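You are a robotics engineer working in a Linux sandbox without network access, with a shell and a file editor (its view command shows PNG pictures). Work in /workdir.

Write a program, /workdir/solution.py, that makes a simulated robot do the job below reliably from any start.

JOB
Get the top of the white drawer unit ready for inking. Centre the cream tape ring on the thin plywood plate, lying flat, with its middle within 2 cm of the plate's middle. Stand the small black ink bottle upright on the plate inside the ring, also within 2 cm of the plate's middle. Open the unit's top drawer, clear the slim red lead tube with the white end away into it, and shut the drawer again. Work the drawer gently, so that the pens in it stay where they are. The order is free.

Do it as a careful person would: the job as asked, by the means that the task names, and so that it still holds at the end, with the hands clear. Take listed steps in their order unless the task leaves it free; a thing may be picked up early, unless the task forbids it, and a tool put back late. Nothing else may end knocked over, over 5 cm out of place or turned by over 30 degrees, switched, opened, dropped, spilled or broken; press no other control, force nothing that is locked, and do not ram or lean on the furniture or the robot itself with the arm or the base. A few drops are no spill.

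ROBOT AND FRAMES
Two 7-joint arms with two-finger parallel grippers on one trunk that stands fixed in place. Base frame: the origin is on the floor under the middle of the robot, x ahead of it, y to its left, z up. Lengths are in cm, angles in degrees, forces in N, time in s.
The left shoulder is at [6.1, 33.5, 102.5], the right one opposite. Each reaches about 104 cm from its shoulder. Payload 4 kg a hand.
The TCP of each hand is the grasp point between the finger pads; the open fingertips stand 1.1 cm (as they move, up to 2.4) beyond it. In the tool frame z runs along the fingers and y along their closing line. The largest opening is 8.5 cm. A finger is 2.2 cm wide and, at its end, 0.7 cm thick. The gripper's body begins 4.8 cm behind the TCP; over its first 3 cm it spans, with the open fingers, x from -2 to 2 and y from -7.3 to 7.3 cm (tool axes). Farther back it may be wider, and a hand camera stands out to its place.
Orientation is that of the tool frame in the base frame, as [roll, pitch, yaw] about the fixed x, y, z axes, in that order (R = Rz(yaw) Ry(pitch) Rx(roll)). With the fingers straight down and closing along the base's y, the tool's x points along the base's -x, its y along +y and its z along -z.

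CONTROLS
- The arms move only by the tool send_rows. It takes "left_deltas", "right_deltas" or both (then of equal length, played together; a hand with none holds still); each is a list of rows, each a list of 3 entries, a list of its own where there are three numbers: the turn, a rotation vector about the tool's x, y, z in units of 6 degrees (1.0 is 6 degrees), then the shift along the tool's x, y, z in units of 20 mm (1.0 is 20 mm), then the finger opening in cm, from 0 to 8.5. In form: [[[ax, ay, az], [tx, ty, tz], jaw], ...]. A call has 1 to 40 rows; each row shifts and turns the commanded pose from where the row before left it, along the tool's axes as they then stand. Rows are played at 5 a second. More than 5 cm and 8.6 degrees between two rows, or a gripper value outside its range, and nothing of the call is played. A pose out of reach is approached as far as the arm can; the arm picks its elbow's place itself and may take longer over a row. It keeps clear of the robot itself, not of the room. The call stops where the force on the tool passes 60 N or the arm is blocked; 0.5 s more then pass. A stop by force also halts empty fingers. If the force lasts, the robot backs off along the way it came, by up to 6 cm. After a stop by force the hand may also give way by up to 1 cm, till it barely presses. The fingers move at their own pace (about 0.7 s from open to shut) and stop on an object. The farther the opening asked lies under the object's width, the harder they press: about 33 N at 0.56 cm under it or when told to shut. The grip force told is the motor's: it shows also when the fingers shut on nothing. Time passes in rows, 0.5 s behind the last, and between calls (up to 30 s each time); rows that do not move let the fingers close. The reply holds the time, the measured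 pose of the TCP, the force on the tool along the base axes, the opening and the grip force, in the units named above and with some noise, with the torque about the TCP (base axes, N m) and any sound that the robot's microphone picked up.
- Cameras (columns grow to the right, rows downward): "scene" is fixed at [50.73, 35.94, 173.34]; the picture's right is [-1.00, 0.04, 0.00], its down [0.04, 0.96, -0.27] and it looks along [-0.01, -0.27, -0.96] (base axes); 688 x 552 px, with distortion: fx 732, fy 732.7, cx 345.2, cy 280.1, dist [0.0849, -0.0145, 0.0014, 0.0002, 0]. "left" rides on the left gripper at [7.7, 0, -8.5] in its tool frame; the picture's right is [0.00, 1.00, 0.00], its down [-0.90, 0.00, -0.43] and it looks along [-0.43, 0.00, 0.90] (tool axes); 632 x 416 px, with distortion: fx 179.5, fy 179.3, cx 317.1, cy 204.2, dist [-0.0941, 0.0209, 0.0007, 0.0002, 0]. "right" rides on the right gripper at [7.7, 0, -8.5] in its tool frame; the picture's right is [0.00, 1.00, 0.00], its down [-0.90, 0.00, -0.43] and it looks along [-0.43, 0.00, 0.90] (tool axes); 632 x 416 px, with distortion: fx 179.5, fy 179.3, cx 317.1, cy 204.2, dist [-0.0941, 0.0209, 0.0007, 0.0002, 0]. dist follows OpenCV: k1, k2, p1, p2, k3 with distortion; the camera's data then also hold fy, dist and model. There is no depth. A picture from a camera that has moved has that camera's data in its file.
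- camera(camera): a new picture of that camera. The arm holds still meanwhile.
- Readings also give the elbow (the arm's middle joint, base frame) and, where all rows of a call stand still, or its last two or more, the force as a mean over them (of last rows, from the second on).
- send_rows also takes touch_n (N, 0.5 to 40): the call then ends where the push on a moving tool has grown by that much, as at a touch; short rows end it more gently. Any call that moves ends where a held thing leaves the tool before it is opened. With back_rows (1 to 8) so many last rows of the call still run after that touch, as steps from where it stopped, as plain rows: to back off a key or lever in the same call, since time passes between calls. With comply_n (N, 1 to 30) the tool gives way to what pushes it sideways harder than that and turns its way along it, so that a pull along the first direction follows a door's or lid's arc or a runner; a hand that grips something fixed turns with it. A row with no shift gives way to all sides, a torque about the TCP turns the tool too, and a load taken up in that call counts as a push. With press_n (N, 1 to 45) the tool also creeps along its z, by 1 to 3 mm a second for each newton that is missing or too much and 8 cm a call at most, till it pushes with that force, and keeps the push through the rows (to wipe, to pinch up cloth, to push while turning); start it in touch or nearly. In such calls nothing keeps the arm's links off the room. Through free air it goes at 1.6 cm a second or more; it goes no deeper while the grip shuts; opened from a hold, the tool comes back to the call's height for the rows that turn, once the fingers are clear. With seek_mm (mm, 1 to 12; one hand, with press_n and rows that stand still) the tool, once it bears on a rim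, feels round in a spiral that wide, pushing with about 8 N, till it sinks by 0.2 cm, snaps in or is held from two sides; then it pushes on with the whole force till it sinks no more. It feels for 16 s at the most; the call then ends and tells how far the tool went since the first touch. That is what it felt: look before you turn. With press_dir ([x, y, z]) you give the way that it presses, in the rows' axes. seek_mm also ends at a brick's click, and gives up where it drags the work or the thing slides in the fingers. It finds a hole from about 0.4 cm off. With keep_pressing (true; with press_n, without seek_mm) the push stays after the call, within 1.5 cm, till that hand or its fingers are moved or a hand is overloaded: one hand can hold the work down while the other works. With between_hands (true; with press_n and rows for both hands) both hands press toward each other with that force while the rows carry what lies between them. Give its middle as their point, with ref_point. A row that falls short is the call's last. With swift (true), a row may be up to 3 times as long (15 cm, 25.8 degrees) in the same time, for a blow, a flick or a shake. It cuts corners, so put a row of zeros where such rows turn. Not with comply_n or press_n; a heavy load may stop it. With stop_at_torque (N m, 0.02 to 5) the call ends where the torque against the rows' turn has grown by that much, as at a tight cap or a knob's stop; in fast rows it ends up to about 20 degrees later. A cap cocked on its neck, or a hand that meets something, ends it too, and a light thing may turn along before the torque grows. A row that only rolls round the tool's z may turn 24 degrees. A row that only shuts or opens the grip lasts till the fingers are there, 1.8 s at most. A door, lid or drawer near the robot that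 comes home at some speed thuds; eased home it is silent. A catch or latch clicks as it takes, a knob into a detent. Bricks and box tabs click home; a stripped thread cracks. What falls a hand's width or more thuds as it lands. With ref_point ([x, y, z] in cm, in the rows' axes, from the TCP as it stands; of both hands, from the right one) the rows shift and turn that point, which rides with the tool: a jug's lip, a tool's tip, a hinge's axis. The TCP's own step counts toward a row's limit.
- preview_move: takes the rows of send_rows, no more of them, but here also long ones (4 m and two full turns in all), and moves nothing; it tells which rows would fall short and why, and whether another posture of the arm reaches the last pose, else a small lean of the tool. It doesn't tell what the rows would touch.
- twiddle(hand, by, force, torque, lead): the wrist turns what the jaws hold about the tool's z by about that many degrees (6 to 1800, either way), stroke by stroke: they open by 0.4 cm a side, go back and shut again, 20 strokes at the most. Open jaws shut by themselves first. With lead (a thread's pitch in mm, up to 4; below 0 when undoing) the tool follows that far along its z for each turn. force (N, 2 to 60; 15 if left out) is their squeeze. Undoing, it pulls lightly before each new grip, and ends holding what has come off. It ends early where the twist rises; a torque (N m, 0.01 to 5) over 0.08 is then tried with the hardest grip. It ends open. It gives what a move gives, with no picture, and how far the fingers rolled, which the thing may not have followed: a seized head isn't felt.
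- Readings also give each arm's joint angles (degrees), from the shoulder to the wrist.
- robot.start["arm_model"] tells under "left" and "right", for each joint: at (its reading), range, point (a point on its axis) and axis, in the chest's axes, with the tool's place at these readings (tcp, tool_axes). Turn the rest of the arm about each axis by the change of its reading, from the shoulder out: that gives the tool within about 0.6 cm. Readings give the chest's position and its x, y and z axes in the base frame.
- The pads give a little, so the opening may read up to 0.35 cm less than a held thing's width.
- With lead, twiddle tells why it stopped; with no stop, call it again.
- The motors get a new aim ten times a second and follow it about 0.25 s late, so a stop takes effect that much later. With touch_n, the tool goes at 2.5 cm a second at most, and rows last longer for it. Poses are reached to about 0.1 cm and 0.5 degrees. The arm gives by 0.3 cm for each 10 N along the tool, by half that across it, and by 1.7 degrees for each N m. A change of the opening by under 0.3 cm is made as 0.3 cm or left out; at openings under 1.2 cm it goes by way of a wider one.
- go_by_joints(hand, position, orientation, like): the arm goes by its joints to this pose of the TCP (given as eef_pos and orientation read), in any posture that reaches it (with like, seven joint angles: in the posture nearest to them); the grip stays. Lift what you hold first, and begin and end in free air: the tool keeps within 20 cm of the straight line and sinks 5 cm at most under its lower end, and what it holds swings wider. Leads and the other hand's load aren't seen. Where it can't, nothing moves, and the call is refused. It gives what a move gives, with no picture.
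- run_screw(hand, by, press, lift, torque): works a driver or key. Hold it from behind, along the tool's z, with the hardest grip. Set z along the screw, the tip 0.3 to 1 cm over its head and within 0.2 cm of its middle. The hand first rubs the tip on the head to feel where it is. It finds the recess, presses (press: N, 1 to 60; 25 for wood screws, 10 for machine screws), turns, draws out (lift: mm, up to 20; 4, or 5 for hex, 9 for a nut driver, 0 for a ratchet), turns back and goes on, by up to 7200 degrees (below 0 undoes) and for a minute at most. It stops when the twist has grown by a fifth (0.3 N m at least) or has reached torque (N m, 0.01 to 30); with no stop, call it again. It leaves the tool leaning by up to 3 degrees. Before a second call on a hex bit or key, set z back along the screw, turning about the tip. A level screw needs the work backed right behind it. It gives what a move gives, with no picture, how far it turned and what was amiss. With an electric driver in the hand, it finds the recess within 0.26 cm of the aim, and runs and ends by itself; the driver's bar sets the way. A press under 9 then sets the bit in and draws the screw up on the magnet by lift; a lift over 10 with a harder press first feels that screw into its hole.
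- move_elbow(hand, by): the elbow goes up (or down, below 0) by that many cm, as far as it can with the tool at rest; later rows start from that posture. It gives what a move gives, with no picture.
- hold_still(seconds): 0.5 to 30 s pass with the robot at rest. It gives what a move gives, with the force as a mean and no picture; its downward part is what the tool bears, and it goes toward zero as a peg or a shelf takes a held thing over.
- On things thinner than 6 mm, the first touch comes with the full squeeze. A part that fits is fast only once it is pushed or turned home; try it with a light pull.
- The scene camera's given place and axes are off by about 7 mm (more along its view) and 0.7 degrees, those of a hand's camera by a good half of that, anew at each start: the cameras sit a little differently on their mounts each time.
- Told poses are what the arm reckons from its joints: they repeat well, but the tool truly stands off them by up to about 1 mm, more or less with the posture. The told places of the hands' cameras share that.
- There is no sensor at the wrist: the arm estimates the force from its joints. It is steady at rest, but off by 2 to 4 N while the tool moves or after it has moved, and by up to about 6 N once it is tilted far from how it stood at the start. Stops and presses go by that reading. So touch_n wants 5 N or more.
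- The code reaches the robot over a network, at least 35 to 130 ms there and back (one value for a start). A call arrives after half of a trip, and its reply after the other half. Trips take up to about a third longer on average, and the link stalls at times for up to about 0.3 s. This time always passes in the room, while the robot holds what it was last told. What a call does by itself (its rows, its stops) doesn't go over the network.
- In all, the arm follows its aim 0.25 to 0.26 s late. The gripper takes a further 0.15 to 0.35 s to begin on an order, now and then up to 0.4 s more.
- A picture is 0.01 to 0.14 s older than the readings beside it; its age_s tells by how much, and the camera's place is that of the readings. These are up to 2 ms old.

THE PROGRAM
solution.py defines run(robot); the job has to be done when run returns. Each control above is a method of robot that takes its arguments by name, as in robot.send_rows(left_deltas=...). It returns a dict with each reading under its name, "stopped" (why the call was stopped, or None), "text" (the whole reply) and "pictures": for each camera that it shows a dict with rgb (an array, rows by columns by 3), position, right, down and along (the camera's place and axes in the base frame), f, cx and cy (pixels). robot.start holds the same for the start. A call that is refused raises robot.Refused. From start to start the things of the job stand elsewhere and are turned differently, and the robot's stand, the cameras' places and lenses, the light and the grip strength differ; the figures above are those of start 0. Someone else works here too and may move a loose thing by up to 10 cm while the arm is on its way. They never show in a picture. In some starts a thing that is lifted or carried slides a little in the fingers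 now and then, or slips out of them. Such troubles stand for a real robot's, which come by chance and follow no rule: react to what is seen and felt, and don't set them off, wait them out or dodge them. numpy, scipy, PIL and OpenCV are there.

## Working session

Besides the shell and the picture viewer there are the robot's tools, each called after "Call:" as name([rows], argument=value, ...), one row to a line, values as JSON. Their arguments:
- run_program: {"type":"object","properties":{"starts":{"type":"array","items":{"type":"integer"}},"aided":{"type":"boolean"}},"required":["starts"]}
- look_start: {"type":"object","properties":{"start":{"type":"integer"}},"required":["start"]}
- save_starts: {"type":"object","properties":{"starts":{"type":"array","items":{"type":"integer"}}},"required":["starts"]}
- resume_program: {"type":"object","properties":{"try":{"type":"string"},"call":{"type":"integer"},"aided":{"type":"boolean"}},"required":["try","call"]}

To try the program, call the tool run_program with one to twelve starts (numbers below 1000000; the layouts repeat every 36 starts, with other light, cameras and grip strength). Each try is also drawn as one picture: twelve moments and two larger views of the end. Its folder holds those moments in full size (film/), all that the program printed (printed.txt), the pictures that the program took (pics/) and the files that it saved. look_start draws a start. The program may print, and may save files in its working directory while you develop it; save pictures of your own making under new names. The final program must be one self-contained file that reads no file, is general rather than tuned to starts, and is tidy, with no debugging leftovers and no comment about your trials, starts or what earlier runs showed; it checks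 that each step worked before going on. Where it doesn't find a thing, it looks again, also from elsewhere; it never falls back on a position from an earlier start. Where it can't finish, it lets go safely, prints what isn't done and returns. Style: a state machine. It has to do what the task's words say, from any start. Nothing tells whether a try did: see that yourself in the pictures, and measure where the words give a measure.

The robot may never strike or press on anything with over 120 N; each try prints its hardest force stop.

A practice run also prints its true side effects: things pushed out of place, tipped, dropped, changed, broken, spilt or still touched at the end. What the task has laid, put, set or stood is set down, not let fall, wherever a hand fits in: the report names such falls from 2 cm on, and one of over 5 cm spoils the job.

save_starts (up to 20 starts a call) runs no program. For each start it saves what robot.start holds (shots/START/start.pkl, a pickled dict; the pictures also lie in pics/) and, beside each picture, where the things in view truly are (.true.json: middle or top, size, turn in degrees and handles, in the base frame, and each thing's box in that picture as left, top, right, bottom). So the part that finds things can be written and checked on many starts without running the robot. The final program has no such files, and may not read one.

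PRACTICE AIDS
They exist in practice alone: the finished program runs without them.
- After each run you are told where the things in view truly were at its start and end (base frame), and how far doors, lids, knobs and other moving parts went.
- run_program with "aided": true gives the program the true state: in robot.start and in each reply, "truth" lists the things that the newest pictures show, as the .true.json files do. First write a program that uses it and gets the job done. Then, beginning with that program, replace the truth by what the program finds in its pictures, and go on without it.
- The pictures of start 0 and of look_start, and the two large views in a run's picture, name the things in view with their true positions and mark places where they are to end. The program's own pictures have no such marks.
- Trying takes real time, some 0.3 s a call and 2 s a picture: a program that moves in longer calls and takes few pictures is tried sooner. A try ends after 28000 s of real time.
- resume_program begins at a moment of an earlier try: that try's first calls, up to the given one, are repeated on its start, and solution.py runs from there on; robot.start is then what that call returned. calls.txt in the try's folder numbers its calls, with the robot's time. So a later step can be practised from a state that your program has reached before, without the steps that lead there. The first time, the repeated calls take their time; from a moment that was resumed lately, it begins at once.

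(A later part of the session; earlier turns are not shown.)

Call:
run_program(starts=[7,23,605,730,733,4], aided=false)

```text
start 7: the program ran to its end; ended at 210 s after 97 calls; force stops 0; side effects: none; picture: runs/034_start7/film.png
truly, at the start (base frame, cm): drafting tape middle [72.7, 29.2, 71.3], turned -45.0 degrees; plywood blank middle [70.7, 31.1, 70.2], turned 45.0 degrees; ink bottle middle [72.1, 8.5, 73.3], turned -45.0 degrees; white unit top drawer middle [69.5, 22.9, 61.0], slid to 0.6 (shut 0.0, open 38.0); lead tube middle [55.1, 21.8, 70.4], turned -90.0 degrees; ink bottle cap middle [72.1, 8.5, 76.2], turned -45.0 degrees; brochure middle [43.4, 58.1, 71.2], turned -45.0 degrees
truly, at the end (base frame, cm): drafting tape middle [70.8, 31.2, 71.3], turned -44.0 degrees; plywood blank middle [70.7, 31.1, 70.2], turned 45.0 degrees; ink bottle middle [70.8, 31.3, 73.7], turned -33.0 degrees; white unit top drawer middle [69.9, 23.3, 61.0], slid to 0.0 (shut 0.0, open 38.0); lead tube middle [67.5, 11.6, 59.2], turned -135.0 degrees; folded drafting arm protractor head middle [82.5, -14.3, 76.6], turned to -0.0 degrees (shut -45.0, open 45.0); spring clip jaw middle [60.1, 6.8, 48.4], turned to -0.0 degrees (shut 0.0, open 24.0); folded drafting arm middle [96.1, 0.0, 75.3], turned -58.0 degrees; spring clip jaw middle [55.0, 12.1, 48.4], turned to -0.0 degrees (shut 0.0, open 24.0); ink bottle cap middle [70.8, 31.3, 76.6], turned -33.0 degrees; spring clip jaw middle [49.2, 17.7, 48.4], turned to -0.0 degrees (shut 0.0, open 24.0)
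truly, parts that move: white unit top drawer slides from 0 (shut) to 380 (open) mm: 6 at the start, 0 to 220.2 on the way, 0 at the end; folded drafting arm protractor head turns from -45 (shut) to 45 (open) degrees: -0 at the start, -0 to -0 on the way, -0 at the end; spring clip jaw turns from 0 (shut) to 24 (open) degrees: -0 at the start, -0 to -0 on the way, -0 at the end; spring clip jaw turns from 0 (shut) to 24 (open) degrees: -0 at the start, -0 to -0 on the way, -0 at the end; spring clip jaw turns from 0 (shut) to 24 (open) degrees: -0 at the start, -0 to -0 on the way, -0 at the end; white unit second drawer slides from 0 (shut) to 380 (open) mm: 30 at the start, 30 to 30 on the way, 30 at the end; white unit third drawer slides from 0 (shut) to 380 (open) mm: 0 at the start, 0 to 0 on the way, 0 at the end
The job is done.

start 23: the program ran to its end; ended at 206 s after 104 calls; force stops 0; side effects: none; picture: runs/034_start23/film.png
truly, at the start (base frame, cm): drafting tape middle [72.7, 29.2, 71.3], turned -45.0 degrees; plywood blank middle [70.7, 31.1, 70.2], turned 45.0 degrees; ink bottle middle [72.1, 8.5, 73.3], turned -45.0 degrees; white unit top drawer middle [69.5, 22.8, 61.0], slid to 0.6 (shut 0.0, open 38.0); lead tube middle [64.7, 9.1, 70.4], turned 58.0 degrees; ink bottle cap middle [72.1, 8.5, 76.2], turned -45.0 degrees; folded drafting arm protractor head middle [82.5, -14.3, 76.6], turned to -0.0 degrees (shut -45.0, open 45.0); brochure middle [43.4, 58.1, 71.2], turned -45.0 degrees
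truly, at the end (base frame, cm): drafting tape middle [70.8, 31.1, 71.3], turned -43.0 degrees; plywood blank middle [70.7, 31.1, 70.2], turned 45.0 degrees; ink bottle middle [70.7, 31.0, 73.7], turned -34.0 degrees; white unit top drawer middle [69.9, 23.3, 61.0], slid to 0.0 (shut 0.0, open 38.0); lead tube middle [68.7, 12.6, 59.2], turned 45.0 degrees; folded drafting arm protractor head middle [82.5, -14.3, 76.6], turned to -0.0 degrees (shut -45.0, open 45.0); spring clip jaw middle [60.1, 6.7, 48.4], turned to -0.0 degrees (shut 0.0, open 24.0); folded drafting arm middle [96.1, 0.0, 75.3], turned -58.0 degrees; ink bottle cap middle [70.7, 31.0, 76.6], turned -34.0 degrees; spring clip jaw middle [55.0, 12.1, 48.4], turned to -0.0 degrees (shut 0.0, open 24.0); spring clip jaw middle [49.3, 17.6, 48.4], turned to -0.0 degrees (shut 0.0, open 24.0)
truly, parts that move: white unit top drawer slides from 0 (shut) to 380 (open) mm: 6 at the start, 0 to 218.9 on the way, 0 at the end; folded drafting arm protractor head turns from -45 (shut) to 45 (open) degrees: -0 at the start, -0 to -0 on the way, -0 at the end; spring clip jaw turns from 0 (shut) to 24 (open) degrees: -0 at the start, -0 to -0 on the way, -0 at the end; white unit second drawer slides from 0 (shut) to 380 (open) mm: 30 at the start, 30 to 30 on the way, 30 at the end; spring clip jaw turns from 0 (shut) to 24 (open) degrees: -0 at the start, -0 to -0 on the way, -0 at the end; spring clip jaw turns from 0 (shut) to 24 (open) degrees: -0 at the start, -0 to -0 on the way, -0 at the end; spring clip jaw turns from 0 (shut) to 24 (open) degrees: -0 at the start, -0 to -0 on the way, -0 at the end; white unit third drawer slides from 0 (shut) to 380 (open) mm: 0 at the start, 0 to 0 on the way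, 0 at the end
The job is done.

start 605: the program ran to its end; ended at 194 s after 96 calls; force stops 0; side effects: none; picture: runs/034_start605/film.png
truly, at the start (base frame, cm): drafting tape middle [76.2, 32.7, 71.3], turned -45.0 degrees; plywood blank middle [74.2, 34.6, 70.2], turned 45.0 degrees; ink bottle middle [75.7, 12.0, 73.3], turned -45.0 degrees; white unit top drawer middle [73.1, 26.4, 61.0], slid to 0.6 (shut 0.0, open 38.0); lead tube middle [57.1, 25.9, 70.4], turned -123.0 degrees; lettering machine p key middle [11.4, 89.7, 81.2], slid to -0.0 (shut 0.0, open 0.3); lettering machine clear key middle [6.9, 86.3, 81.2], slid to -0.0 (shut 0.0, open 0.3); lettering machine l key middle [8.1, 89.1, 81.2], slid to -0.0 (shut 0.0, open 0.3); lettering machine write button middle [13.4, 92.9, 81.2], slid to -0.0 (shut 0.0, open 0.3); lettering machine o key middle [9.4, 91.7, 81.2], slid to -0.0 (shut 0.0, open 0.3); lettering machine k key middle [6.1, 91.1, 81.2], slid to -0.0 (shut 0.0, open 0.3); glue bottle middle [47.6, 94.7, 107.3], turned -51.0 degrees; lettering machine i key middle [7.4, 93.7, 81.2], slid to -0.0 (shut 0.0, open 0.3); lettering machine m key middle [2.8, 90.4, 81.2], slid to -0.0 (shut 0.0, open 0.3); lettering machine j key middle [4.1, 93.1, 81.2], slid to -0.0 (shut 0.0, open 0.3); lettering machine u key middle [5.4, 95.7, 81.2], slid to -0.0 (shut 0.0, open 0.3)
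truly, at the end (base frame, cm): drafting tape middle [74.3, 34.9, 71.3], turned -43.0 degrees; plywood blank middle [74.3, 34.7, 70.2], turned 45.0 degrees; ink bottle middle [74.3, 34.8, 73.7], turned -33.0 degrees; white unit top drawer middle [73.5, 26.8, 61.0], slid to -0.0 (shut 0.0, open 38.0); lead tube middle [72.1, 16.3, 59.2], turned -134.0 degrees; lettering machine p key middle [11.4, 89.7, 81.2], slid to -0.0 (shut 0.0, open 0.3); lettering machine clear key middle [6.9, 86.3, 81.2], slid to -0.0 (shut 0.0, open 0.3); lettering machine l key middle [8.1, 89.1, 81.2], slid to -0.0 (shut 0.0, open 0.3); lettering machine write button middle [13.4, 92.9, 81.2], slid to -0.0 (shut 0.0, open 0.3); lettering machine o key middle [9.4, 91.7, 81.2], slid to -0.0 (shut 0.0, open 0.3); lettering machine k key middle [6.1, 91.1, 81.2], slid to -0.0 (shut 0.0, open 0.3); glue bottle middle [47.6, 94.7, 107.3], turned -51.0 degrees; lettering machine i key middle [7.4, 93.7, 81.2], slid to -0.0 (shut 0.0, open 0.3); lettering machine m key middle [2.8, 90.4, 81.2], slid to -0.0 (shut 0.0, open 0.3); lettering machine j key middle [4.1, 93.1, 81.2], slid to -0.0 (shut 0.0, open 0.3); lettering machine u key middle [5.4, 95.7, 81.2], slid to -0.0 (shut 0.0, open 0.3)
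truly, parts that move: white unit top drawer slides from 0 (shut) to 380 (open) mm: 6 at the start, -0 to 218.8 on the way, -0 at the end; lettering machine p key slides from 0 (shut) to 3 (open) mm: -0 at the start, -0 to -0 on the way, -0 at the end; lettering machine clear key slides from 0 (shut) to 3 (open) mm: -0 at the start, -0 to -0 on the way, -0 at the end; lettering machine l key slides from 0 (shut) to 3 (open) mm: -0 at the start, -0 to -0 on the way, -0 at the end; lettering machine write button slides from 0 (shut) to 3 (open) mm: -0 at the start, -0 to -0 on the way, -0 at the end; lettering machine o key slides from 0 (shut) to 3 (open) mm: -0 at the start, -0 to -0 on the way, -0 at the end; lettering machine k key slides from 0 (shut) to 3 (open) mm: -0 at the start, -0 to -0 on the way, -0 at the end; lettering machine i key slides from 0 (shut) to 3 (open) mm: -0 at the start, -0 to -0 on the way, -0 at the end
The job is done.

start 730: the program ran to its end; ended at 253 s after 109 calls; force stops 0; side effects: none; picture: runs/034_start730/film.png
truly, at the start (base frame, cm): drafting tape middle [87.0, 14.2, 71.3], turned -90.0 degrees; plywood blank middle [87.0, 17.0, 70.2], turned 0.0 degrees; ink bottle middle [72.0, 0.0, 73.3], turned -90.0 degrees; white unit top drawer middle [80.3, 12.0, 61.0], slid to 0.6 (shut 0.0, open 38.0); lead tube middle [67.4, 15.2, 70.4], turned 159.0 degrees; folded drafting arm protractor head middle [63.2, -23.5, 76.6], turned to -0.0 degrees (shut -45.0, open 45.0); ink bottle cap middle [72.0, 0.0, 76.2], turned -90.0 degrees; brochure middle [86.7, 55.4, 71.2], turned -90.0 degrees; folded drafting arm middle [82.9, -23.0, 75.3], turned -103.0 degrees; brochure middle [86.6, 73.1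, 71.2], turned -93.0 degrees; casement catalogue middle [63.1, -50.4, 85.8], turned -91.0 degrees
truly, at the end (base frame, cm): drafting tape middle [87.2, 17.2, 71.3], turned -83.0 degrees; plywood blank middle [87.0, 17.0, 70.2], turned 0.0 degrees; ink bottle middle [87.2, 17.2, 73.7], turned -74.0 degrees; white unit top drawer middle [80.9, 12.0, 61.0], slid to -0.0 (shut 0.0, open 38.0); ink bottle cap middle [87.2, 17.2, 76.6], turned -74.0 degrees; spring clip jaw middle [62.4, 14.7, 48.4], turned to -0.0 degrees (shut 0.0, open 24.0); spring clip jaw middle [62.3, 7.2, 48.4], turned to -0.0 degrees (shut 0.0, open 24.0); folded drafting arm protractor head middle [63.2, -23.5, 76.6], turned to -0.0 degrees (shut -45.0, open 45.0); spring clip jaw middle [62.3, 22.6, 48.4], turned to -0.0 degrees (shut 0.0, open 24.0); brochure middle [86.7, 55.4, 71.2], turned -90.0 degrees; white unit second drawer middle [78.1, 12.0, 49.9], slid to 3.0 (shut 0.0, open 38.0); folded drafting arm middle [82.9, -23.0, 75.3], turned -103.0 degrees
truly, parts that move: white unit top drawer slides from 0 (shut) to 380 (open) mm: 6 at the start, -0 to 219.9 on the way, -0 at the end; folded drafting arm protractor head turns from -45 (shut) to 45 (open) degrees: -0 at the start, -0 to -0 on the way, -0 at the end; spring clip jaw turns from 0 (shut) to 24 (open) degrees: -0 at the start, -0 to -0 on the way, -0 at the end; spring clip jaw turns from 0 (shut) to 24 (open) degrees: -0 at the start, -0 to -0 on the way, -0 at the end; spring clip jaw turns from 0 (shut) to 24 (open) degrees: -0 at the start, -0 to -0 on the way, -0 at the end; white unit second drawer slides from 0 (shut) to 380 (open) mm: 30 at the start, 30 to 30 on the way, 30 at the end; white unit third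 drawer slides from 0 (shut) to 380 (open) mm: 0 at the start, 0 to 0 on the way, 0 at the end; spring clip jaw turns from 0 (shut) to 24 (open) degrees: -0 at the start, -0 to -0 on the way, -0 at the end
STAND_BOTTLE: the right arm did not arrive: None
The job is done.

start 733: the program ran to its end; ended at 203 s after 92 calls; force stops 0; side effects: none; picture: runs/034_start733/film.png
truly, at the start (base frame, cm): drafting tape middle [76.2, 32.7, 71.3], turned -45.0 degrees; plywood blank middle [74.2, 34.6, 70.2], turned 45.0 degrees; ink bottle middle [75.7, 12.0, 73.3], turned -45.0 degrees; white unit top drawer middle [73.1, 26.4, 61.0], slid to 0.6 (shut 0.0, open 38.0); lead tube middle [62.6, 22.8, 70.4], turned 172.0 degrees; lettering machine p key middle [11.4, 89.7, 81.2], slid to -0.0 (shut 0.0, open 0.3); lettering machine clear key middle [6.9, 86.3, 81.2], slid to -0.0 (shut 0.0, open 0.3); lettering machine l key middle [8.1, 89.1, 81.2], slid to -0.0 (shut 0.0, open 0.3); lettering machine write button middle [13.4, 92.9, 81.2], slid to -0.0 (shut 0.0, open 0.3); lettering machine o key middle [9.4, 91.7, 81.2], slid to -0.0 (shut 0.0, open 0.3); glue bottle middle [47.6, 94.7, 107.3], turned -51.0 degrees; lettering machine k key middle [6.1, 91.1, 81.2], slid to -0.0 (shut 0.0, open 0.3); lettering machine i key middle [7.4, 93.7, 81.2], slid to -0.0 (shut 0.0, open 0.3); lettering machine m key middle [2.8, 90.4, 81.2], slid to -0.0 (shut 0.0, open 0.3); lettering machine j key middle [4.1, 93.1, 81.2], slid to -0.0 (shut 0.0, open 0.3); folded drafting arm protractor head middle [86.0, -10.8, 76.6], turned to -0.0 degrees (shut -45.0, open 45.0)
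truly, at the end (base frame, cm): drafting tape middle [74.4, 34.7, 71.3], turned -43.0 degrees; plywood blank middle [74.3, 34.6, 70.2], turned 45.0 degrees; ink bottle middle [74.4, 34.7, 73.7], turned -33.0 degrees; white unit top drawer middle [73.5, 26.8, 61.0], slid to 0.0 (shut 0.0, open 38.0); lead tube middle [71.9, 16.1, 59.2], turned -135.0 degrees; lettering machine p key middle [11.4, 89.7, 81.2], slid to -0.0 (shut 0.0, open 0.3); lettering machine clear key middle [6.9, 86.3, 81.2], slid to -0.0 (shut 0.0, open 0.3); lettering machine l key middle [8.1, 89.1, 81.2], slid to -0.0 (shut 0.0, open 0.3); lettering machine write button middle [13.4, 92.9, 81.2], slid to -0.0 (shut 0.0, open 0.3); lettering machine o key middle [9.4, 91.7, 81.2], slid to -0.0 (shut 0.0, open 0.3); glue bottle middle [47.6, 94.7, 107.3], turned -51.0 degrees; lettering machine k key middle [6.1, 91.1, 81.2], slid to -0.0 (shut 0.0, open 0.3); lettering machine i key middle [7.4, 93.7, 81.2], slid to -0.0 (shut 0.0, open 0.3); lettering machine m key middle [2.8, 90.4, 81.2], slid to -0.0 (shut 0.0, open 0.3); lettering machine j key middle [4.1, 93.1, 81.2], slid to -0.0 (shut 0.0, open 0.3); lettering machine u key middle [5.4, 95.7, 81.2], slid to -0.0 (shut 0.0, open 0.3)
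truly, parts that move: white unit top drawer slides from 0 (shut) to 380 (open) mm: 6 at the start, 0 to 219.1 on the way, 0 at the end; lettering machine p key slides from 0 (shut) to 3 (open) mm: -0 at the start, -0 to -0 on the way, -0 at the end; lettering machine clear key slides from 0 (shut) to 3 (open) mm: -0 at the start, -0 to -0 on the way, -0 at the end; lettering machine l key slides from 0 (shut) to 3 (open) mm: -0 at the start, -0 to -0 on the way, -0 at the end; lettering machine write button slides from 0 (shut) to 3 (open) mm: -0 at the start, -0 to -0 on the way, -0 at the end; lettering machine o key slides from 0 (shut) to 3 (open) mm: -0 at the start, -0 to -0 on the way, -0 at the end; lettering machine k key slides from 0 (shut) to 3 (open) mm: -0 at the start, -0 to -0 on the way, -0 at the end; lettering machine i key slides from 0 (shut) to 3 (open) mm: -0 at the start, -0 to -0 on the way, -0 at the end
The job is done.

start 4: the program ran to its end; ended at 219 s after 105 calls; force stops 0; side effects: none; picture: runs/034_start4/film.png
truly, at the start (base frame, cm): drafting tape middle [72.7, 29.2, 71.3], turned -45.0 degrees; plywood blank middle [70.7, 31.1, 70.2], turned 45.0 degrees; ink bottle middle [72.1, 8.5, 73.3], turned -45.0 degrees; white unit top drawer middle [69.5, 22.9, 61.0], slid to 0.6 (shut 0.0, open 38.0); lead tube middle [54.2, 23.5, 70.4], turned 10.0 degrees; ink bottle cap middle [72.1, 8.5, 76.2], turned -45.0 degrees; brochure middle [43.4, 58.1, 71.2], turned -45.0 degrees; folded drafting arm protractor head middle [82.5, -14.3, 76.6], turned to -0.0 degrees (shut -45.0, open 45.0); white unit second drawer middle [67.9, 21.3, 49.9], slid to 3.0 (shut 0.0, open 38.0)
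truly, at the end (base frame, cm): drafting tape middle [70.8, 31.2, 71.3], turned -43.0 degrees; plywood blank middle [70.7, 31.1, 70.2], turned 45.0 degrees; ink bottle middle [70.8, 31.2, 73.7], turned -33.0 degrees; white unit top drawer middle [69.9, 23.3, 61.0], slid to 0.0 (shut 0.0, open 38.0); spring clip jaw middle [55.0, 12.1, 48.4], turned to -0.0 degrees (shut 0.0, open 24.0); ink bottle cap middle [70.8, 31.2, 76.6], turned -33.0 degrees; spring clip jaw middle [60.1, 6.8, 48.4], turned to -0.0 degrees (shut 0.0, open 24.0); folded drafting arm protractor head middle [82.5, -14.3, 76.6], turned to -0.0 degrees (shut -45.0, open 45.0); spring clip jaw middle [49.2, 17.7, 48.4], turned to -0.0 degrees (shut 0.0, open 24.0); drawing stencil middle [60.1, 20.1, 47.3], turned -45.0 degrees
truly, parts that move: white unit top drawer slides from 0 (shut) to 380 (open) mm: 6 at the start, -0 to 219.4 on the way, 0 at the end; folded drafting arm protractor head turns from -45 (shut) to 45 (open) degrees: -0 at the start, -0 to -0 on the way, -0 at the end; white unit second drawer slides from 0 (shut) to 380 (open) mm: 30 at the start, 30 to 30 on the way, 30 at the end; spring clip jaw turns from 0 (shut) to 24 (open) degrees: -0 at the start, -0 to -0 on the way, -0 at the end; spring clip jaw turns from 0 (shut) to 24 (open) degrees: -0 at the start, -0 to -0 on the way, -0 at the end; spring clip jaw turns from 0 (shut) to 24 (open) degrees: -0 at the start, -0 to -0 on the way, -0 at the end; spring clip jaw turns from 0 (shut) to 24 (open) degrees: -0 at the start, -0 to -0 on the way, -0 at the end; white unit third drawer slides from 0 (shut) to 380 (open) mm: 0 at the start, 0 to 0 on the way, 0 at the end
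The job is done.
```

```bash
cd /workdir; cmp solution.py dev/final_031.py && echo same; wc -l solution.py; ls runs | tail -20
```

```text
same
1716 solution.py
026_start254
026_start292
026_start331
026_start368
026_start407
026_start446
026_start484
026_start523
026_start564
026_start605
026_start647
027_start605
029_start5
030_start5
034_start23
034_start4
034_start605
034_start7
034_start730
034_start733
```

```bash
cd /workdir; cat runs/034_start730/printed.txt; head -c 6000 runs/034_start730/calls.txt
```

```text
STAND_BOTTLE: the right arm did not arrive: None
The job is done.
1 16.6 s go_by_joints
2 16.7 s camera
3 27.7 s go_by_joints
4 27.8 s camera
5 34.6 s go_by_joints
6 35.5 s go_by_joints
7 36.4 s go_by_joints
8 39.1 s go_by_joints
9 40.2 s go_by_joints
10 40.3 s camera
11 42.4 s send_rows
12 43.4 s send_rows
13 44.2 s send_rows
14 46.8 s send_rows
15 48.4 s send_rows
16 59.1 s send_rows
17 60.7 s send_rows
18 62.5 s send_rows
19 62.7 s camera
20 67.5 s go_by_joints
21 69.3 s send_rows
22 69.4 s camera
23 74.5 s go_by_joints
24 78.4 s go_by_joints
25 78.5 s camera
26 81.0 s send_rows
27 82.6 s send_rows
28 82.7 s camera
29 84.2 s send_rows
30 86.5 s send_rows
31 88.1 s send_rows
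32 89.2 s send_rows
33 91.8 s send_rows
34 95.4 s send_rows
35 97.2 s send_rows
36 101.0 s send_rows
37 102.4 s send_rows
38 106.0 s send_rows
39 106.2 s camera
40 110.2 s go_by_joints
41 111.4 s go_by_joints
42 112.6 s go_by_joints
43 114.5 s send_rows
44 114.6 s camera
45 116.5 s send_rows
46 117.3 s send_rows
47 118.2 s send_rows
48 120.5 s send_rows
49 122.0 s send_rows
50 132.2 s send_rows
51 137.8 s send_rows
52 139.6 s send_rows
53 141.2 s send_rows
54 143.1 s send_rows
55 143.2 s camera
56 144.7 s go_by_joints
57 145.7 s go_by_joints
58 146.8 s go_by_joints
59 148.6 s go_by_joints
60 150.4 s send_rows
61 150.6 s camera
62 152.8 s send_rows
63 152.9 s camera
64 154.8 s send_rows
65 157.3 s send_rows
66 158.9 s send_rows
67 160.0 s send_rows
68 161.3 s send_rows
69 161.5 s camera
70 164.1 s send_rows
71 165.5 s send_rows
72 168.2 s send_rows
73 168.3 s camera
74 175.2 s go_by_joints
75 178.2 s go_by_joints
76 179.8 s go_by_joints
77 182.3 s go_by_joints
78 182.5 s camera
79 187.1 s go_by_joints
80 188.2 s go_by_joints
81 189.5 s go_by_joints
82 193.2 s go_by_joints
83 193.3 s camera
84 198.8 s go_by_joints
85 199.7 s go_by_joints
86 206.2 s go_by_joints
87 207.8 s go_by_joints
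88 207.9 s camera
89 216.1 s go_by_joints
90 220.7 s go_by_joints
91 220.8 s camera
92 223.0 s send_rows
93 224.2 s send_rows
94 224.3 s camera
95 225.8 s send_rows
96 228.2 s send_rows
97 230.1 s send_rows
98 231.5 s send_rows
99 236.7 s send_rows
100 236.9 s camera
101 240.5 s send_rows
102 241.9 s send_rows
103 244.6 s send_rows
104 244.7 s camera
105 249.4 s go_by_joints
106 250.9 s send_rows
107 251.0 s camera
108 252.7 s go_by_joints
109 252.8 s camera
```

```bash
cd /workdir; ls runs/034_start730 runs/034_start730/*; grep -n "did not arrive" solution.py; sed -n 1,520p solution.py
```

```text
runs/034_start730/calls.txt
runs/034_start730/film.png
runs/034_start730/printed.txt
runs/034_start730/solution.py

runs/034_start730:
calls.txt
film
film.png
pics
printed.txt
solution.py

runs/034_start730/film:
00_0s.png
01_28s.png
02_47s.png
03_67s.png
04_86s.png
05_97s.png
06_116s.png
07_140s.png
08_168s.png
09_188s.png
10_228s.png
11_253s.png

runs/034_start730/pics:
000_left.json
000_left.png
000_right.json
000_right.png
000_scene.json
000_scene.png
003_right.json
003_right.png
006_right.json
006_right.png
014_right.json
014_right.png
025_right.json
025_right.png
029_right.json
029_right.png
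033_right.json
033_right.png
037_right.json
037_right.png
052_right.json
052_right.png
058_right.json
058_right.png
072_right.json
072_right.png
079_right.json
079_right.png
081_right.json
081_right.png
088_right.json
088_right.png
093_right.json
093_right.png
099_right.json
099_right.png
105_right.json
105_right.png
111_right.json
111_right.png
115_left.json
115_left.png
118_left.json
118_left.png
125_left.json
125_left.png
130_left.json
130_left.png
133_left.json
133_left.png
135_right.json
135_right.png
521:            raise Setback(f"the {side} arm did not arrive: {self.reading['stopped']}")
"""Get the top of the white drawer unit ready for inking.

A state machine (class Job) centres the tape ring on the plate, stands the ink bottle in
the ring and puts the red lead tube away in the top drawer. It finds the unit and the
things in its pictures, plans every stroke for whichever arm does it best, looks again
just before it grips and checks each step before the next.

Lengths are in cm and angles in degrees; joint angles are in radians. Places are in the
unit's frame: the origin is on the floor under the middle of the top's front edge, x runs
to the back, y to the left and z up.
"""
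import itertools
from collections import Counter, namedtuple
from enum import Enum, auto

import cv2
import numpy as np
from scipy.optimize import least_squares
from scipy.spatial.transform import Rotation

# ---------------------------------------------------------------------------- dimensions

TOP_Z, TOP_DEPTH, TOP_HALF_WIDTH = 70.0, 58.1, 18.0
BAR_X, BAR_Z, BAR_WIDTH, BAR_HALF_LENGTH = -2.7, 61.7, 0.9, 7.6     # handle of the shut drawer
FRONT_THICKNESS, FRONT_TOP_Z, FRONT_HALF_WIDTH = 1.8, 68.3, 16.0
FLOOR_Z, FLOOR_HALF_WIDTH, WALL_TOP_Z = 58.8, 14.2, 66.5            # inside the drawer
PLATE_LENGTH, PLATE_WIDTH, PLATE_HEIGHT = 16.0, 11.0, 0.4
RING_RADIUS, RING_BORE, RING_HEIGHT = 3.8, 2.6, 1.9
BOTTLE_RADIUS, BOTTLE_HEIGHT, CAP_RADIUS, LABEL_TOP = 1.6, 7.0, 1.02, 3.6
BOTTLE_PROFILE = [(1.55, 4.4), (CAP_RADIUS, 5.4), (CAP_RADIUS, 6.85)]       # radius, height
TUBE_RED, TUBE_WIDTH, TUBE_HEIGHT = 11.4, 1.6, 0.9
TUBE_LENGTH = TUBE_RED + 2 * 1.6        # with room for the white end on either side
FULL_GAP, PAD_HALF_WIDTH = 8.5, 1.1

DRAWER_TRAVEL = 22.0        # room for the tube and the hand that holds it
HOVER, NEAR = 9.0, 4.5      # the hand looks from these distances behind its grip
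SIDES = ("left", "right")


class Setback(Exception):
    """A step did not work; the state machine recovers and looks again."""


# ------------------------------------------------------------------------------ geometry

def pose(position=(0, 0, 0), **turns):
    """A 4 x 4 pose at the position, turned about its own axes in the order given."""
    T = np.eye(4)
    T[:3, 3] = position
    for axis, angle in turns.items():
        T[:3, :3] = T[:3, :3] @ Rotation.from_euler(axis, angle, degrees=True).as_matrix()
    return T


def tool_pose(position, heading, tilt):
    """Fingers tilted from straight down toward the heading, the camera on the far side."""
    return pose(position, z=heading, y=-tilt, x=180)


def raised(T, height):
    return pose((0, 0, height)) @ T


def backed(T, distance):
    return T @ pose((0, 0, -distance))


def apply(T, points):
    """Points (m x 3) carried by one pose or by each of a stack of poses."""
    return np.asarray(points) @ np.swapaxes(T[..., :3, :3], -1, -2) + T[..., None, :3, 3]


def offset(a, b):
    """The shift and the rotation vector (in a's axes) from pose a to pose b."""
    return b[:3, 3] - a[:3, 3], Rotation.from_matrix(a[:3, :3].T @ b[:3, :3]).as_rotvec(degrees=True)


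def between(a, b, shares):
    """Poses on the straight way from a to b."""
    shift, turn = offset(a, b)
    poses = np.tile(a, (len(shares), 1, 1))
    poses[:, :3, 3] += np.outer(shares, shift)
    poses[:, :3, :3] = a[:3, :3] @ Rotation.from_rotvec(np.outer(shares, turn), degrees=True).as_matrix()
    return poses


def norm(v):
    return np.linalg.norm(v, axis=-1)


def direction(heading):
    return np.stack([np.cos(np.radians(heading)), np.sin(np.radians(heading))], axis=-1)


def bearing(v):
    return np.degrees(np.arctan2(v[1], v[0]))


def grid(*axes):
    """All combinations of the axes' values, one in each row."""
    return np.stack(np.meshgrid(*axes, indexing="ij"), axis=-1).reshape(-1, len(axes))


def solid(xy, yaw, half_sizes, heights, rounding=0.0):
    """An upright prism: a rectangle, grown by the rounding, between two heights."""
    return [*xy[:2], *direction(yaw), *half_sizes, rounding, *heights]


def box(xs, ys, heights, rounding=0.0, frame=np.eye(4)):
    middle = apply(frame, [[np.mean(xs), np.mean(ys), 0]])[0]
    return solid(middle, bearing(frame[:, 0]), (np.ptp(xs) / 2, np.ptp(ys) / 2), heights, rounding)


def solid_gaps(centres, radii, solids):
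    """The gap between each sphere (last axis of centres: x, y, z) and each solid."""
    x, y, cos, sin, half_x, half_y, rounding, low, high = np.array(solids).T
    dx, dy, z = centres[..., :1] - x, centres[..., 1:2] - y, centres[..., 2:]
    u, v = np.abs(dx * cos + dy * sin) - half_x, np.abs(dy * cos - dx * sin) - half_y
    flat = np.hypot(np.maximum(u, 0), np.maximum(v, 0)) + np.minimum(np.maximum(u, v), 0) - rounding
    upright = np.maximum(low - z, z - high)
    gaps = np.hypot(np.maximum(flat, 0), np.maximum(upright, 0)) + np.minimum(np.maximum(flat, upright), 0)
    return gaps - np.asarray(radii)[..., None]


def clearance(centres, radii, solids):
    return solid_gaps(centres, radii, solids).min(axis=(-1, -2))


def furniture(base):
    """The unit, the furniture beside it and the robot's stand; base is the robot's frame."""
    return [
        box((0, TOP_DEPTH), (-TOP_HALF_WIDTH, TOP_HALF_WIDTH), (0, TOP_Z)),
        box((-3.5, 0), (-16.5, 16.5), (0, 57.3)),                   # lower drawers, if ajar
        box((-7, 0), (-8.5, 8.5), (0, 52)),                         # their handles
        box((5.1, 65), (25.5, 71.3), (0, 135), rounding=1.7),       # wire rack, as a whole
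        box((5.4, 5.4), (25.7, 25.7), (0, 135), rounding=1.7),      # its parts, for an arm that
        box((5.4, 5.4), (71.3, 71.3), (0, 135), rounding=1.7),      # has to come out of it: posts,
        box((6, 65), (27, 70), (98.5, 100.5)),                      # shelves,
        box((6, 65), (27, 70), (128, 130)),
        box((42, 65), (44, 70), (100, 122)),                        # bottles
        box((9, 65), (43, 70), (130, 138)),                         # and mailing tubes
        box((-25, 65), (72, 150), (0, 84)),                         # desk beyond the rack
        box((30, 80), (115, 200), (0, 200)),                        # wall shelves over it
        box((-21, 70), (-150, -27), (0, 72)),                       # drawing board
        box((-10, 70), (-150, -26), (0, 81)),                       # things on the board
        box((-14, 70), (-150, -56), (0, 170)),                      # files and lamp on it
        box((-1, 60), (-30, -19.3), (0, 81)),                       # drafting arm
        box((-200, -102), (-200, 200), (0, 200)),                   # furniture across the aisle
        box((-16, 16), (-51, 51), (0, 75), frame=base),             # the robot's table
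        box((-5, -5), (0, 0), (0, 200), rounding=5, frame=base),    # its mast
        box((-100, -30), (-150, 150), (0, 200), frame=base),        # unseen space behind it
        box((-200, 200), (-200, 200), (166, 200)),                  # and overhead
    ]


def drawer_solids(travel):
    """The top drawer, pulled out that far."""
    xs = (-travel, 0.0)
    return [
        box((-travel, FRONT_THICKNESS - travel), (-FRONT_HALF_WIDTH, FRONT_HALF_WIDTH), (57, FRONT_TOP_Z)),
        box(xs, (-FRONT_HALF_WIDTH, FRONT_HALF_WIDTH), (57, FLOOR_Z)),
        box(xs, (FLOOR_HALF_WIDTH, FRONT_HALF_WIDTH), (57, WALL_TOP_Z)),
        box(xs, (-FRONT_HALF_WIDTH, -FLOOR_HALF_WIDTH), (57, WALL_TOP_Z)),
    ]


# ------------------------------------------------------------------------- the robot's body

def fingertip(gap):
    """How far the fingertips stand beyond the TCP; they swing forward as they shut."""
    return min(2.4, np.sqrt(5.715 ** 2 - (gap / 2 - 0.55) ** 2) - 3.25)


def hand_spheres(gap):
    """Spheres (x, y, z, radius) in the tool's frame that enclose the gripper and its camera."""
    pad, tip, share = gap / 2, fingertip(gap), gap / FULL_GAP
    knee = np.array([0.6, pad + 2.3, tip - 5.2, 1.3])
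    knuckle = np.array([0.6, 5.5 + 0.7 * share, -6.3 - 2.4 * share, 1.5])
    finger = np.array([
        [PAD_HALF_WIDTH, pad, tip, 0], [PAD_HALF_WIDTH, pad + 0.7, tip, 0],
        [0.75, pad + 0.4, tip - 1.1, 0.5], [0.6, pad + 0.7, tip - 2.5, 0.8],
        [0.5, pad + 1.1, tip - 3.8, 1.1], knee, (knee + knuckle) / 2, knuckle,
        [1.1, pad / 2 + 1.3, -5.4, 1.3]])
    body = np.array([
        [0, 1.9, -7.6, 2.8], [-5, 1, -9.3, 1.3], [-5, 1, -11.4, 1.3], [6.2, 2.8, -16, 3.6]])
    axis = [[0, 0, -7.4, 2.8], [0, 0, -11.5, 4.4], [0, 0, -14.5, 4.6], [0, 0, -18.5, 5.0], [8.3, 0, -9.9, 3.1]]
    return np.vstack([finger * [x, y, 1, 1] for x in (1, -1) for y in (1, -1)]
                     + [body, body * [1, -1, 1, 1], axis])


class Arm:
    """Kinematics of one arm, for stacks of postures (n x 7)."""

    # Spheres along the links: from joint, to joint, share of the way, radius with a margin.
    LINKS = np.array([
        [1, 3, 0.25, 7.3], [1, 3, 0.45, 6.5], [1, 3, 0.65, 6.8], [1, 3, 0.83, 7.8], [3, 5, 0, 8.6],
        [3, 5, 0.22, 7.6], [3, 5, 0.42, 6.3], [3, 5, 0.6, 5.8], [3, 5, 0.8, 6.6], [5, 6, 0, 7.3],
        [5, 6, 0.45, 6.0]])
    FIRST_LOWER = 7         # from this sphere on, a link can meet the arm's own column

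    def __init__(self, side, start):
        model, chest = start["arm_model"][side], np.array(start["chest axes"])
        origin = np.array(start["chest position"])
        self.side = side
        self.base = np.eye(4)
        self.given = np.radians(model["at"])
        self.low, self.high = np.radians(model["range"]).T
        self.points = model["point"] @ chest + origin
        self.axes = model["axis"] @ chest
        self.axes /= norm(self.axes)[:, None]
        self.skews = np.cross(np.eye(3), self.axes[:, None, :])
        self.tool = pose(model["tcp"] @ chest + origin)
        self.tool[:3, :3] = Rotation.from_matrix((model["tool_axes"] @ chest).T).as_matrix()
        self.straight, points, axes = (part[0] for part in self.forward(np.zeros(7)))
        self.signs = np.sign(axes.sum(axis=1))
        self.upper, self.fore, self.hand = np.diff([*points[1::2, 2], self.straight[2, 3]])

    @property
    def shoulder(self):
        return apply(self.base, self.points[1:2])[0]

    def column(self):
        return solid(self.shoulder, 0, (0, 0), (0, self.shoulder[2] + 6), rounding=6.5)

    def forward(self, q):
        """The tool's pose and each joint's point and axis."""
        angles = (np.atleast_2d(q) - self.given)[..., None, None]
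        T = np.zeros(angles.shape[:2] + (4, 4))
        R = T[..., :3, :3]
        R[:] = np.eye(3) + np.sin(angles) * self.skews + (1 - np.cos(angles)) * (self.skews @ self.skews)
        T[..., :3, 3] = self.points - (R @ self.points[..., None])[..., 0]
        T[..., 3, 3] = 1
        for i in range(7):
            T[:, i] = (T[:, i - 1] if i else self.base) @ T[:, i]
        points = (R @ self.points[..., None])[..., 0] + T[..., :3, 3]
        return T[:, 6] @ self.tool, points, (R @ self.axes[..., None])[..., 0]

    def step(self, q, target, rounds=2):
        """Least joint motion to a nearby pose, as the robot's own controller makes it."""
        for _ in range(rounds):
            T, points, axes = self.forward(q)
            J = np.concatenate([np.cross(axes, T[:, None, :3, 3] - points) / 100, axes], axis=2)
            error = np.hstack([(target[:3, 3] - T[:, :3, 3]) / 100,
                               np.cross(T[:, :3, :3], target[:3, :3], axis=-2).sum(axis=2) / 2])
            q = q + (J @ np.linalg.solve(np.swapaxes(J, 1, 2) @ J + 1e-5 * np.eye(6), error[..., None]))[..., 0]
        return q

    def reaches(self, target):
        span = norm(target[:3, 3] - self.hand * target[:3, 2] - self.shoulder)
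        return 26 < span < self.upper + self.fore - 0.3

    def postures(self, target):
        """Postures for a pose within reach, the elbow swung to many places."""
        line = target[:3, 3] - self.hand * target[:3, 2] - self.shoulder
        span = norm(line)
        line = line / span
        aside = np.cross([0, 0, 1], line) / norm(line[:2])
        out = direction(np.arange(-96, 97, 12)) @ [np.cross(line, aside), aside]
        lean = np.arccos((self.upper ** 2 + span ** 2 - self.fore ** 2) / (2 * self.upper * span))
        bend = np.arccos((span ** 2 - self.upper ** 2 - self.fore ** 2) / (2 * self.upper * self.fore))
        along, hinge = np.cos(lean) * line + np.sin(lean) * out, np.cross(out, line)
        upper = Rotation.from_matrix(np.stack([np.cross(hinge, along), hinge, along], axis=2))
        fore = upper * Rotation.from_euler("y", bend)
        hand = Rotation.from_matrix(target[:3, :3] @ self.straight[:3, :3].T)
        shoulder = np.c_[self.roll_bend_roll(Rotation.from_matrix(self.base[:3, :3]).inv() * upper), [bend] * len(out)]
        wrist = self.roll_bend_roll(fore.inv() * hand)
        flipped = wrist * [1, -1, 1] + [np.pi, 0, np.pi]
        q = np.block([[shoulder, wrist], [shoulder, flipped]]) * self.signs
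        return self.step((q + np.pi) % (2 * np.pi) - np.pi, target, rounds=4)

    @staticmethod
    def roll_bend_roll(turn):
        """The angles about z, y and z again that make the turn."""
        M = turn.as_matrix()
        return np.c_[np.arctan2(M[:, 1, 2], M[:, 0, 2]), np.arccos(np.clip(M[:, 2, 2], -1, 1)),
                     np.arctan2(M[:, 2, 1], -M[:, 2, 0])]

    def folded(self, swing, lean, bend, roll):
        """A posture with the arm drawn in and the fingers about down; the angles are in degrees."""
        return np.radians(np.r_[self.signs[:6] * [swing, lean, 0, bend, 0, min(180 - lean - bend, 100)], roll])

    def joint_room(self, q):
        """Degrees left to the nearest joint stop."""
        return np.degrees(np.minimum(q - self.low, self.high - q).min(axis=-1))

    def swivel(self, q):
        """Degrees by which the elbow is swung away from its highest place."""
        shoulder, elbow, wrist = np.moveaxis(self.forward(q)[1][:, 1::2], 1, 0)
        level, hinge = np.cross(wrist - shoulder, [0, 0, 1]), np.cross(wrist - shoulder, elbow - shoulder)
        return np.degrees(np.arctan2(norm(np.cross(level, hinge)), (level * hinge).sum(axis=1)))

    def link_spheres(self, points):
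        first, last = self.LINKS[:, :2].astype(int).T
        share = self.LINKS[:, 2:3]
        return (1 - share) * points[:, first] + share * points[:, last], self.LINKS[:, 3]

    def spheres(self, q, gap):
        """Centres and radii of the spheres that enclose links and hand."""
        T, points, _ = self.forward(q)
        hand, (centres, radii) = hand_spheres(gap), self.link_spheres(points)
        return np.hstack([centres, apply(T, hand[:, :3])]), np.r_[radii, hand[:, 3]]

    def gaps_to(self, solids, centres, radii):
        """For each posture, the gaps of all its spheres to all solids and to the arm's own column."""
        lower = slice(self.FIRST_LOWER, None)
        return np.hstack([solid_gaps(centres, radii, solids).reshape(len(centres), -1),
                          solid_gaps(centres[:, lower], radii[lower], [self.column()])[..., 0]])


# ------------------------------------------------------------------------------ planning

# A straight stretch of a stroke: where it ends, the finger gap on the way, what is to be
# kept clear of, and spheres (tool frame) for the thing that is carried.
Leg = namedtuple("Leg", "pose gap solids load", defaults=[np.zeros((0, 4))])
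Plan = namedtuple("Plan", "cost arm choice postures")


def leg_poses(start, leg):
    shift, turn = offset(start, leg.pose)
    count = int(max(norm(shift) / 2.0, norm(turn) / 8.0)) + 1
    return between(start, leg.pose, np.linspace(0, 1, count + 1))


def hand_fits(legs, give=0.0):
    """Whether the hand and its load stay clear all along the legs."""
    for before, leg in zip(legs[:1] + legs, legs):
        spheres = np.vstack([hand_spheres(leg.gap), leg.load])
        centres = apply(leg_poses(before.pose, leg), spheres[:, :3])
        if clearance(centres, spheres[:, 3], leg.solids).min() < -give:
            return False
    return True


def follow(arm, q, legs, give=0.0):
    """Follow the legs from each posture. Gives the best one's cost and its way, or None.

    q is a pair: the postures and a cost for each. give relaxes the margins.
    """
    q, cost = q
    way, strain = q[None], np.zeros(len(q))
    for before, leg in zip(legs[:1] + legs, legs):
        for target in leg_poses(before.pose, leg):
            q = arm.step(way[-1], target)
            T, points, _ = arm.forward(q)
            gap, room = arm.gaps_to(leg.solids, *arm.link_spheres(points)).min(axis=1), arm.joint_room(q)
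            stride = np.abs(q - way[-1]).max(axis=1)
            strain = np.maximum(strain, np.maximum(1 - gap / 4, 0) + np.maximum(1 - room / 20, 0))
            keep = ((gap > -give) & (room > 7 - 4 * give) & (stride < 0.45 + give)
                    & (np.abs(T - target).max(axis=(1, 2)) < 0.1))
            if not keep.any():
                return None
            way, strain = np.concatenate([way, q[None]])[:, keep], strain[keep]
            cost = (cost + 0.25 * stride)[keep]
    cost = cost + 2 * strain
    return cost.min(), way[:, cost.argmin()]


def best_plan(arms, postures, penalties, choices, make_legs):
    """The cheapest way to do one of the choices, which are pairs of cost and parameters."""
    best = None
    options = [(cost + penalties[side], side, choice) for cost, choice in choices for side in arms]
    for cost, side, choice in sorted(options, key=lambda option: option[0]):
        if best and cost + 1.0 > best.cost:
            break
        arm = arms[side]
        legs = make_legs(arm, *choice)
        if not all(arm.reaches(leg.pose) for leg in legs) or not hand_fits(legs):
            continue
        q = arm.postures(legs[0].pose)
        travel = np.abs(q - postures[side]) * [1, 1, 1, 1, 1, 1, 0.5]
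        costs = cost + 0.5 * travel.max(axis=1) + 0.15 * travel.sum(axis=1) + np.maximum(arm.swivel(q) - 65, 0) / 25
        hopeful = costs < (best.cost if best else np.inf)
        result = follow(arm, (q[hopeful], costs[hopeful]), legs) if hopeful.any() else None
        if result and (best is None or result[0] < best.cost):
            best = Plan(result[0], arm, choice, result[1])
    return best


def joint_line(a, b, stride=0.035):
    return np.linspace(a, b, int(np.abs(b - a).max() / stride) + 2)


def find_route(arm, start, goal, gaps_at, rng):
    """Postures from start to goal with clear joint-space lines between them, or None.

    gaps_at(q) gives a row of gaps. Only one that is tight at an end may be so near that end.
    A tree grows from each end, out of tight places and toward postures drawn by chance.
    """
    ends, end_gaps = np.array([start, goal]), gaps_at(np.array([start, goal]))

    def clear_share(a, b):
        q = joint_line(a, b)
        needed = (end_gaps - 0.3 + 4 * norm(q[:, None] - ends)[..., None]).min(axis=1).clip(max=1.5)
        blocked = np.flatnonzero((gaps_at(q) < needed).any(axis=1))
        return (max(blocked[0] - 2, 0) / (len(q) - 1)) if len(blocked) else 1.0

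    def way_out(q):
        gaps = gaps_at(q + 0.01 * np.eye(8, 7))
        slopes = (gaps[:7] - gaps[7])[:, gaps[7] < 2]
        steps = rng.normal(size=(4000, 7))
        steps *= 0.25 / norm(steps)[:, None]
        return np.clip(q + steps[(steps @ slopes).min(axis=1, initial=np.inf).argmax()], arm.low + 0.1, arm.high - 0.1)

    def grow(tree, target):
        way = min(tree, key=lambda way: norm(way[-1] - target))
        share = clear_share(way[-1], target)
        if share > 0:
            tree.append(way + [way[-1] + share * (target - way[-1])])
        return share

    route = [start, goal] if clear_share(start, goal) == 1 else None
    trees = [[start]], [[goal]]
    for attempt in range(0 if route else 1500):
        spread = 0.4 + attempt / 600
        one, two = trees[attempt % 2], trees[1 - attempt % 2]
        target = rng.uniform(np.maximum(ends.min(axis=0) - spread, arm.low + 0.1),
                             np.minimum(ends.max(axis=0) + spread, arm.high - 0.1))
        if rng.random() < 0.25:
            target = way_out(one[-1][-1])
        elif attempt > 40 and rng.random() < 0.5:
            swing, roll = np.degrees([target[0] * arm.signs[0], target[6]])
            target = arm.folded(swing, rng.uniform(-45, 10), rng.uniform(95, 138), roll)
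        if grow(one, target) > 0 and grow(two, one[-1][-1]) == 1:
            route = trees[0][-1] + trees[1][-1][-2::-1]
            break
    if route is None:
        return None
    for _ in range(120 if len(route) > 2 else 0):
        i, j = np.sort(rng.choice(len(route) - 1, 2, replace=False))
        a, b = (route[k] + rng.random() * (route[k + 1] - route[k]) for k in (i, j))
        if clear_share(a, b) == 1:
            route = route[:i + 1] + [a, b] + route[j + 1:]
    kept = [start]
    while len(route) > 1:
        skip = next(k for k in range(len(route) - 1, 0, -1) if k == 1 or clear_share(route[0], route[k]) == 1)
        route = route[skip:]
        kept.append(route[0])
    return kept


class Body:
    """The robot's controls in the unit's frame."""

    def __init__(self, robot):
        self.robot = robot
        self.reading = robot.start
        self.arms = {side: Arm(side, robot.start) for side in SIDES}
        self.asked = {side: min(FULL_GAP, robot.start[side + "_finger_gap"]) for side in SIDES}
        self.base = np.eye(4)
        self.rng = np.random.default_rng(0)

    def set_base(self, base):
        self.base = base
        for arm in self.arms.values():
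            arm.base = base

    def tcp(self, side):
        roll, pitch, yaw = self.reading[side + "_orientation"]
        return self.base @ pose(self.reading[side + "_eef_pos"], z=yaw, y=pitch, x=roll)

    def joints(self, side):
        return np.radians(self.reading[side + "_joint angles"])

    def gap(self, side):
        return float(np.clip(self.reading[side + "_finger_gap"], 0, FULL_GAP))

    def spheres(self, side):
        centres, radii = self.arms[side].spheres(self.joints(side), self.gap(side))
        return centres[0], radii

    def send(self, side, rows, **options):
        """Play the rows; gives the reason if they were stopped."""
        for first in range(0, len(rows), 40):
            try:
                self.reading = self.robot.send_rows(**{side + "_deltas": rows[first:first + 40]}, **options)
            except self.robot.Refused as refusal:
                raise Setback(f"a move was refused: {refusal}") from None
            if self.reading["stopped"]:
                return self.reading["stopped"]
        return None

    def move(self, side, target, pace=2.5, ease=True, **options):
        """Go straight to the pose, by about pace cm in a row at the fastest."""
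        start = self.tcp(side)
        shift, turn = offset(start, target)
        count = int(max(norm(shift) / pace, norm(turn) / min(8, 5 * pace)) * (1.5 if ease else 1)) + 1
        shares = np.linspace(0, 1, count + 1)
        poses = between(start, target, shares ** 2 * (3 - 2 * shares) if ease else shares)
        rows = []
        for a, b in zip(poses, poses[1:]):
            shift, turn = offset(a, b)
            rows.append([(turn / 6).tolist(), (shift @ a[:3, :3] / 2).tolist(), self.asked[side]])
        return self.send(side, rows, **options)

    def grip(self, side, gap):
        gap = float(np.clip(gap, 0, FULL_GAP))
        if abs(gap - self.asked[side]) > 0.1:
            self.asked[side] = gap
            self.send(side, [[[0, 0, 0], [0, 0, 0], gap]] * 2)

    def hop(self, side, goal):
        """Go along a joint-space line, in parts where the tool would swing out too far."""
        line = np.linspace(self.joints(side), goal, 9)
        poses = self.arms[side].forward(line)[0]
        track = poses[:, :3, 3]
        if (norm(track - np.linspace(track[0], track[-1], 9)).max() > 12
                or track[:, 2].min() < min(track[0, 2], track[-1, 2]) - 3):
            # Stop with the wrist bent: a straight one can split its roll between two joints.
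            self.hop(side, max(line[[4, 3, 5]], key=lambda q: min(abs(q[5]), 0.2)))
            self.hop(side, goal)
            return
        T = np.linalg.inv(self.base) @ poses[-1]
        yaw, pitch, roll = np.degrees([np.arctan2(T[1, 0], T[0, 0]), np.arcsin(np.clip(-T[2, 0], -1, 1)),
                                       np.arctan2(T[2, 1], T[2, 2])]).tolist()
        try:
            self.reading = self.robot.go_by_joints(hand=side, position=T[:3, 3].tolist(),
                                                   orientation=[roll, pitch, yaw], like=np.degrees(goal).tolist())
        except self.robot.Refused as refusal:
            raise Setback(f"a move was refused: {refusal}") from None
        if self.reading["stopped"] or np.abs(self.joints(side) - goal).max() > 0.25:
```

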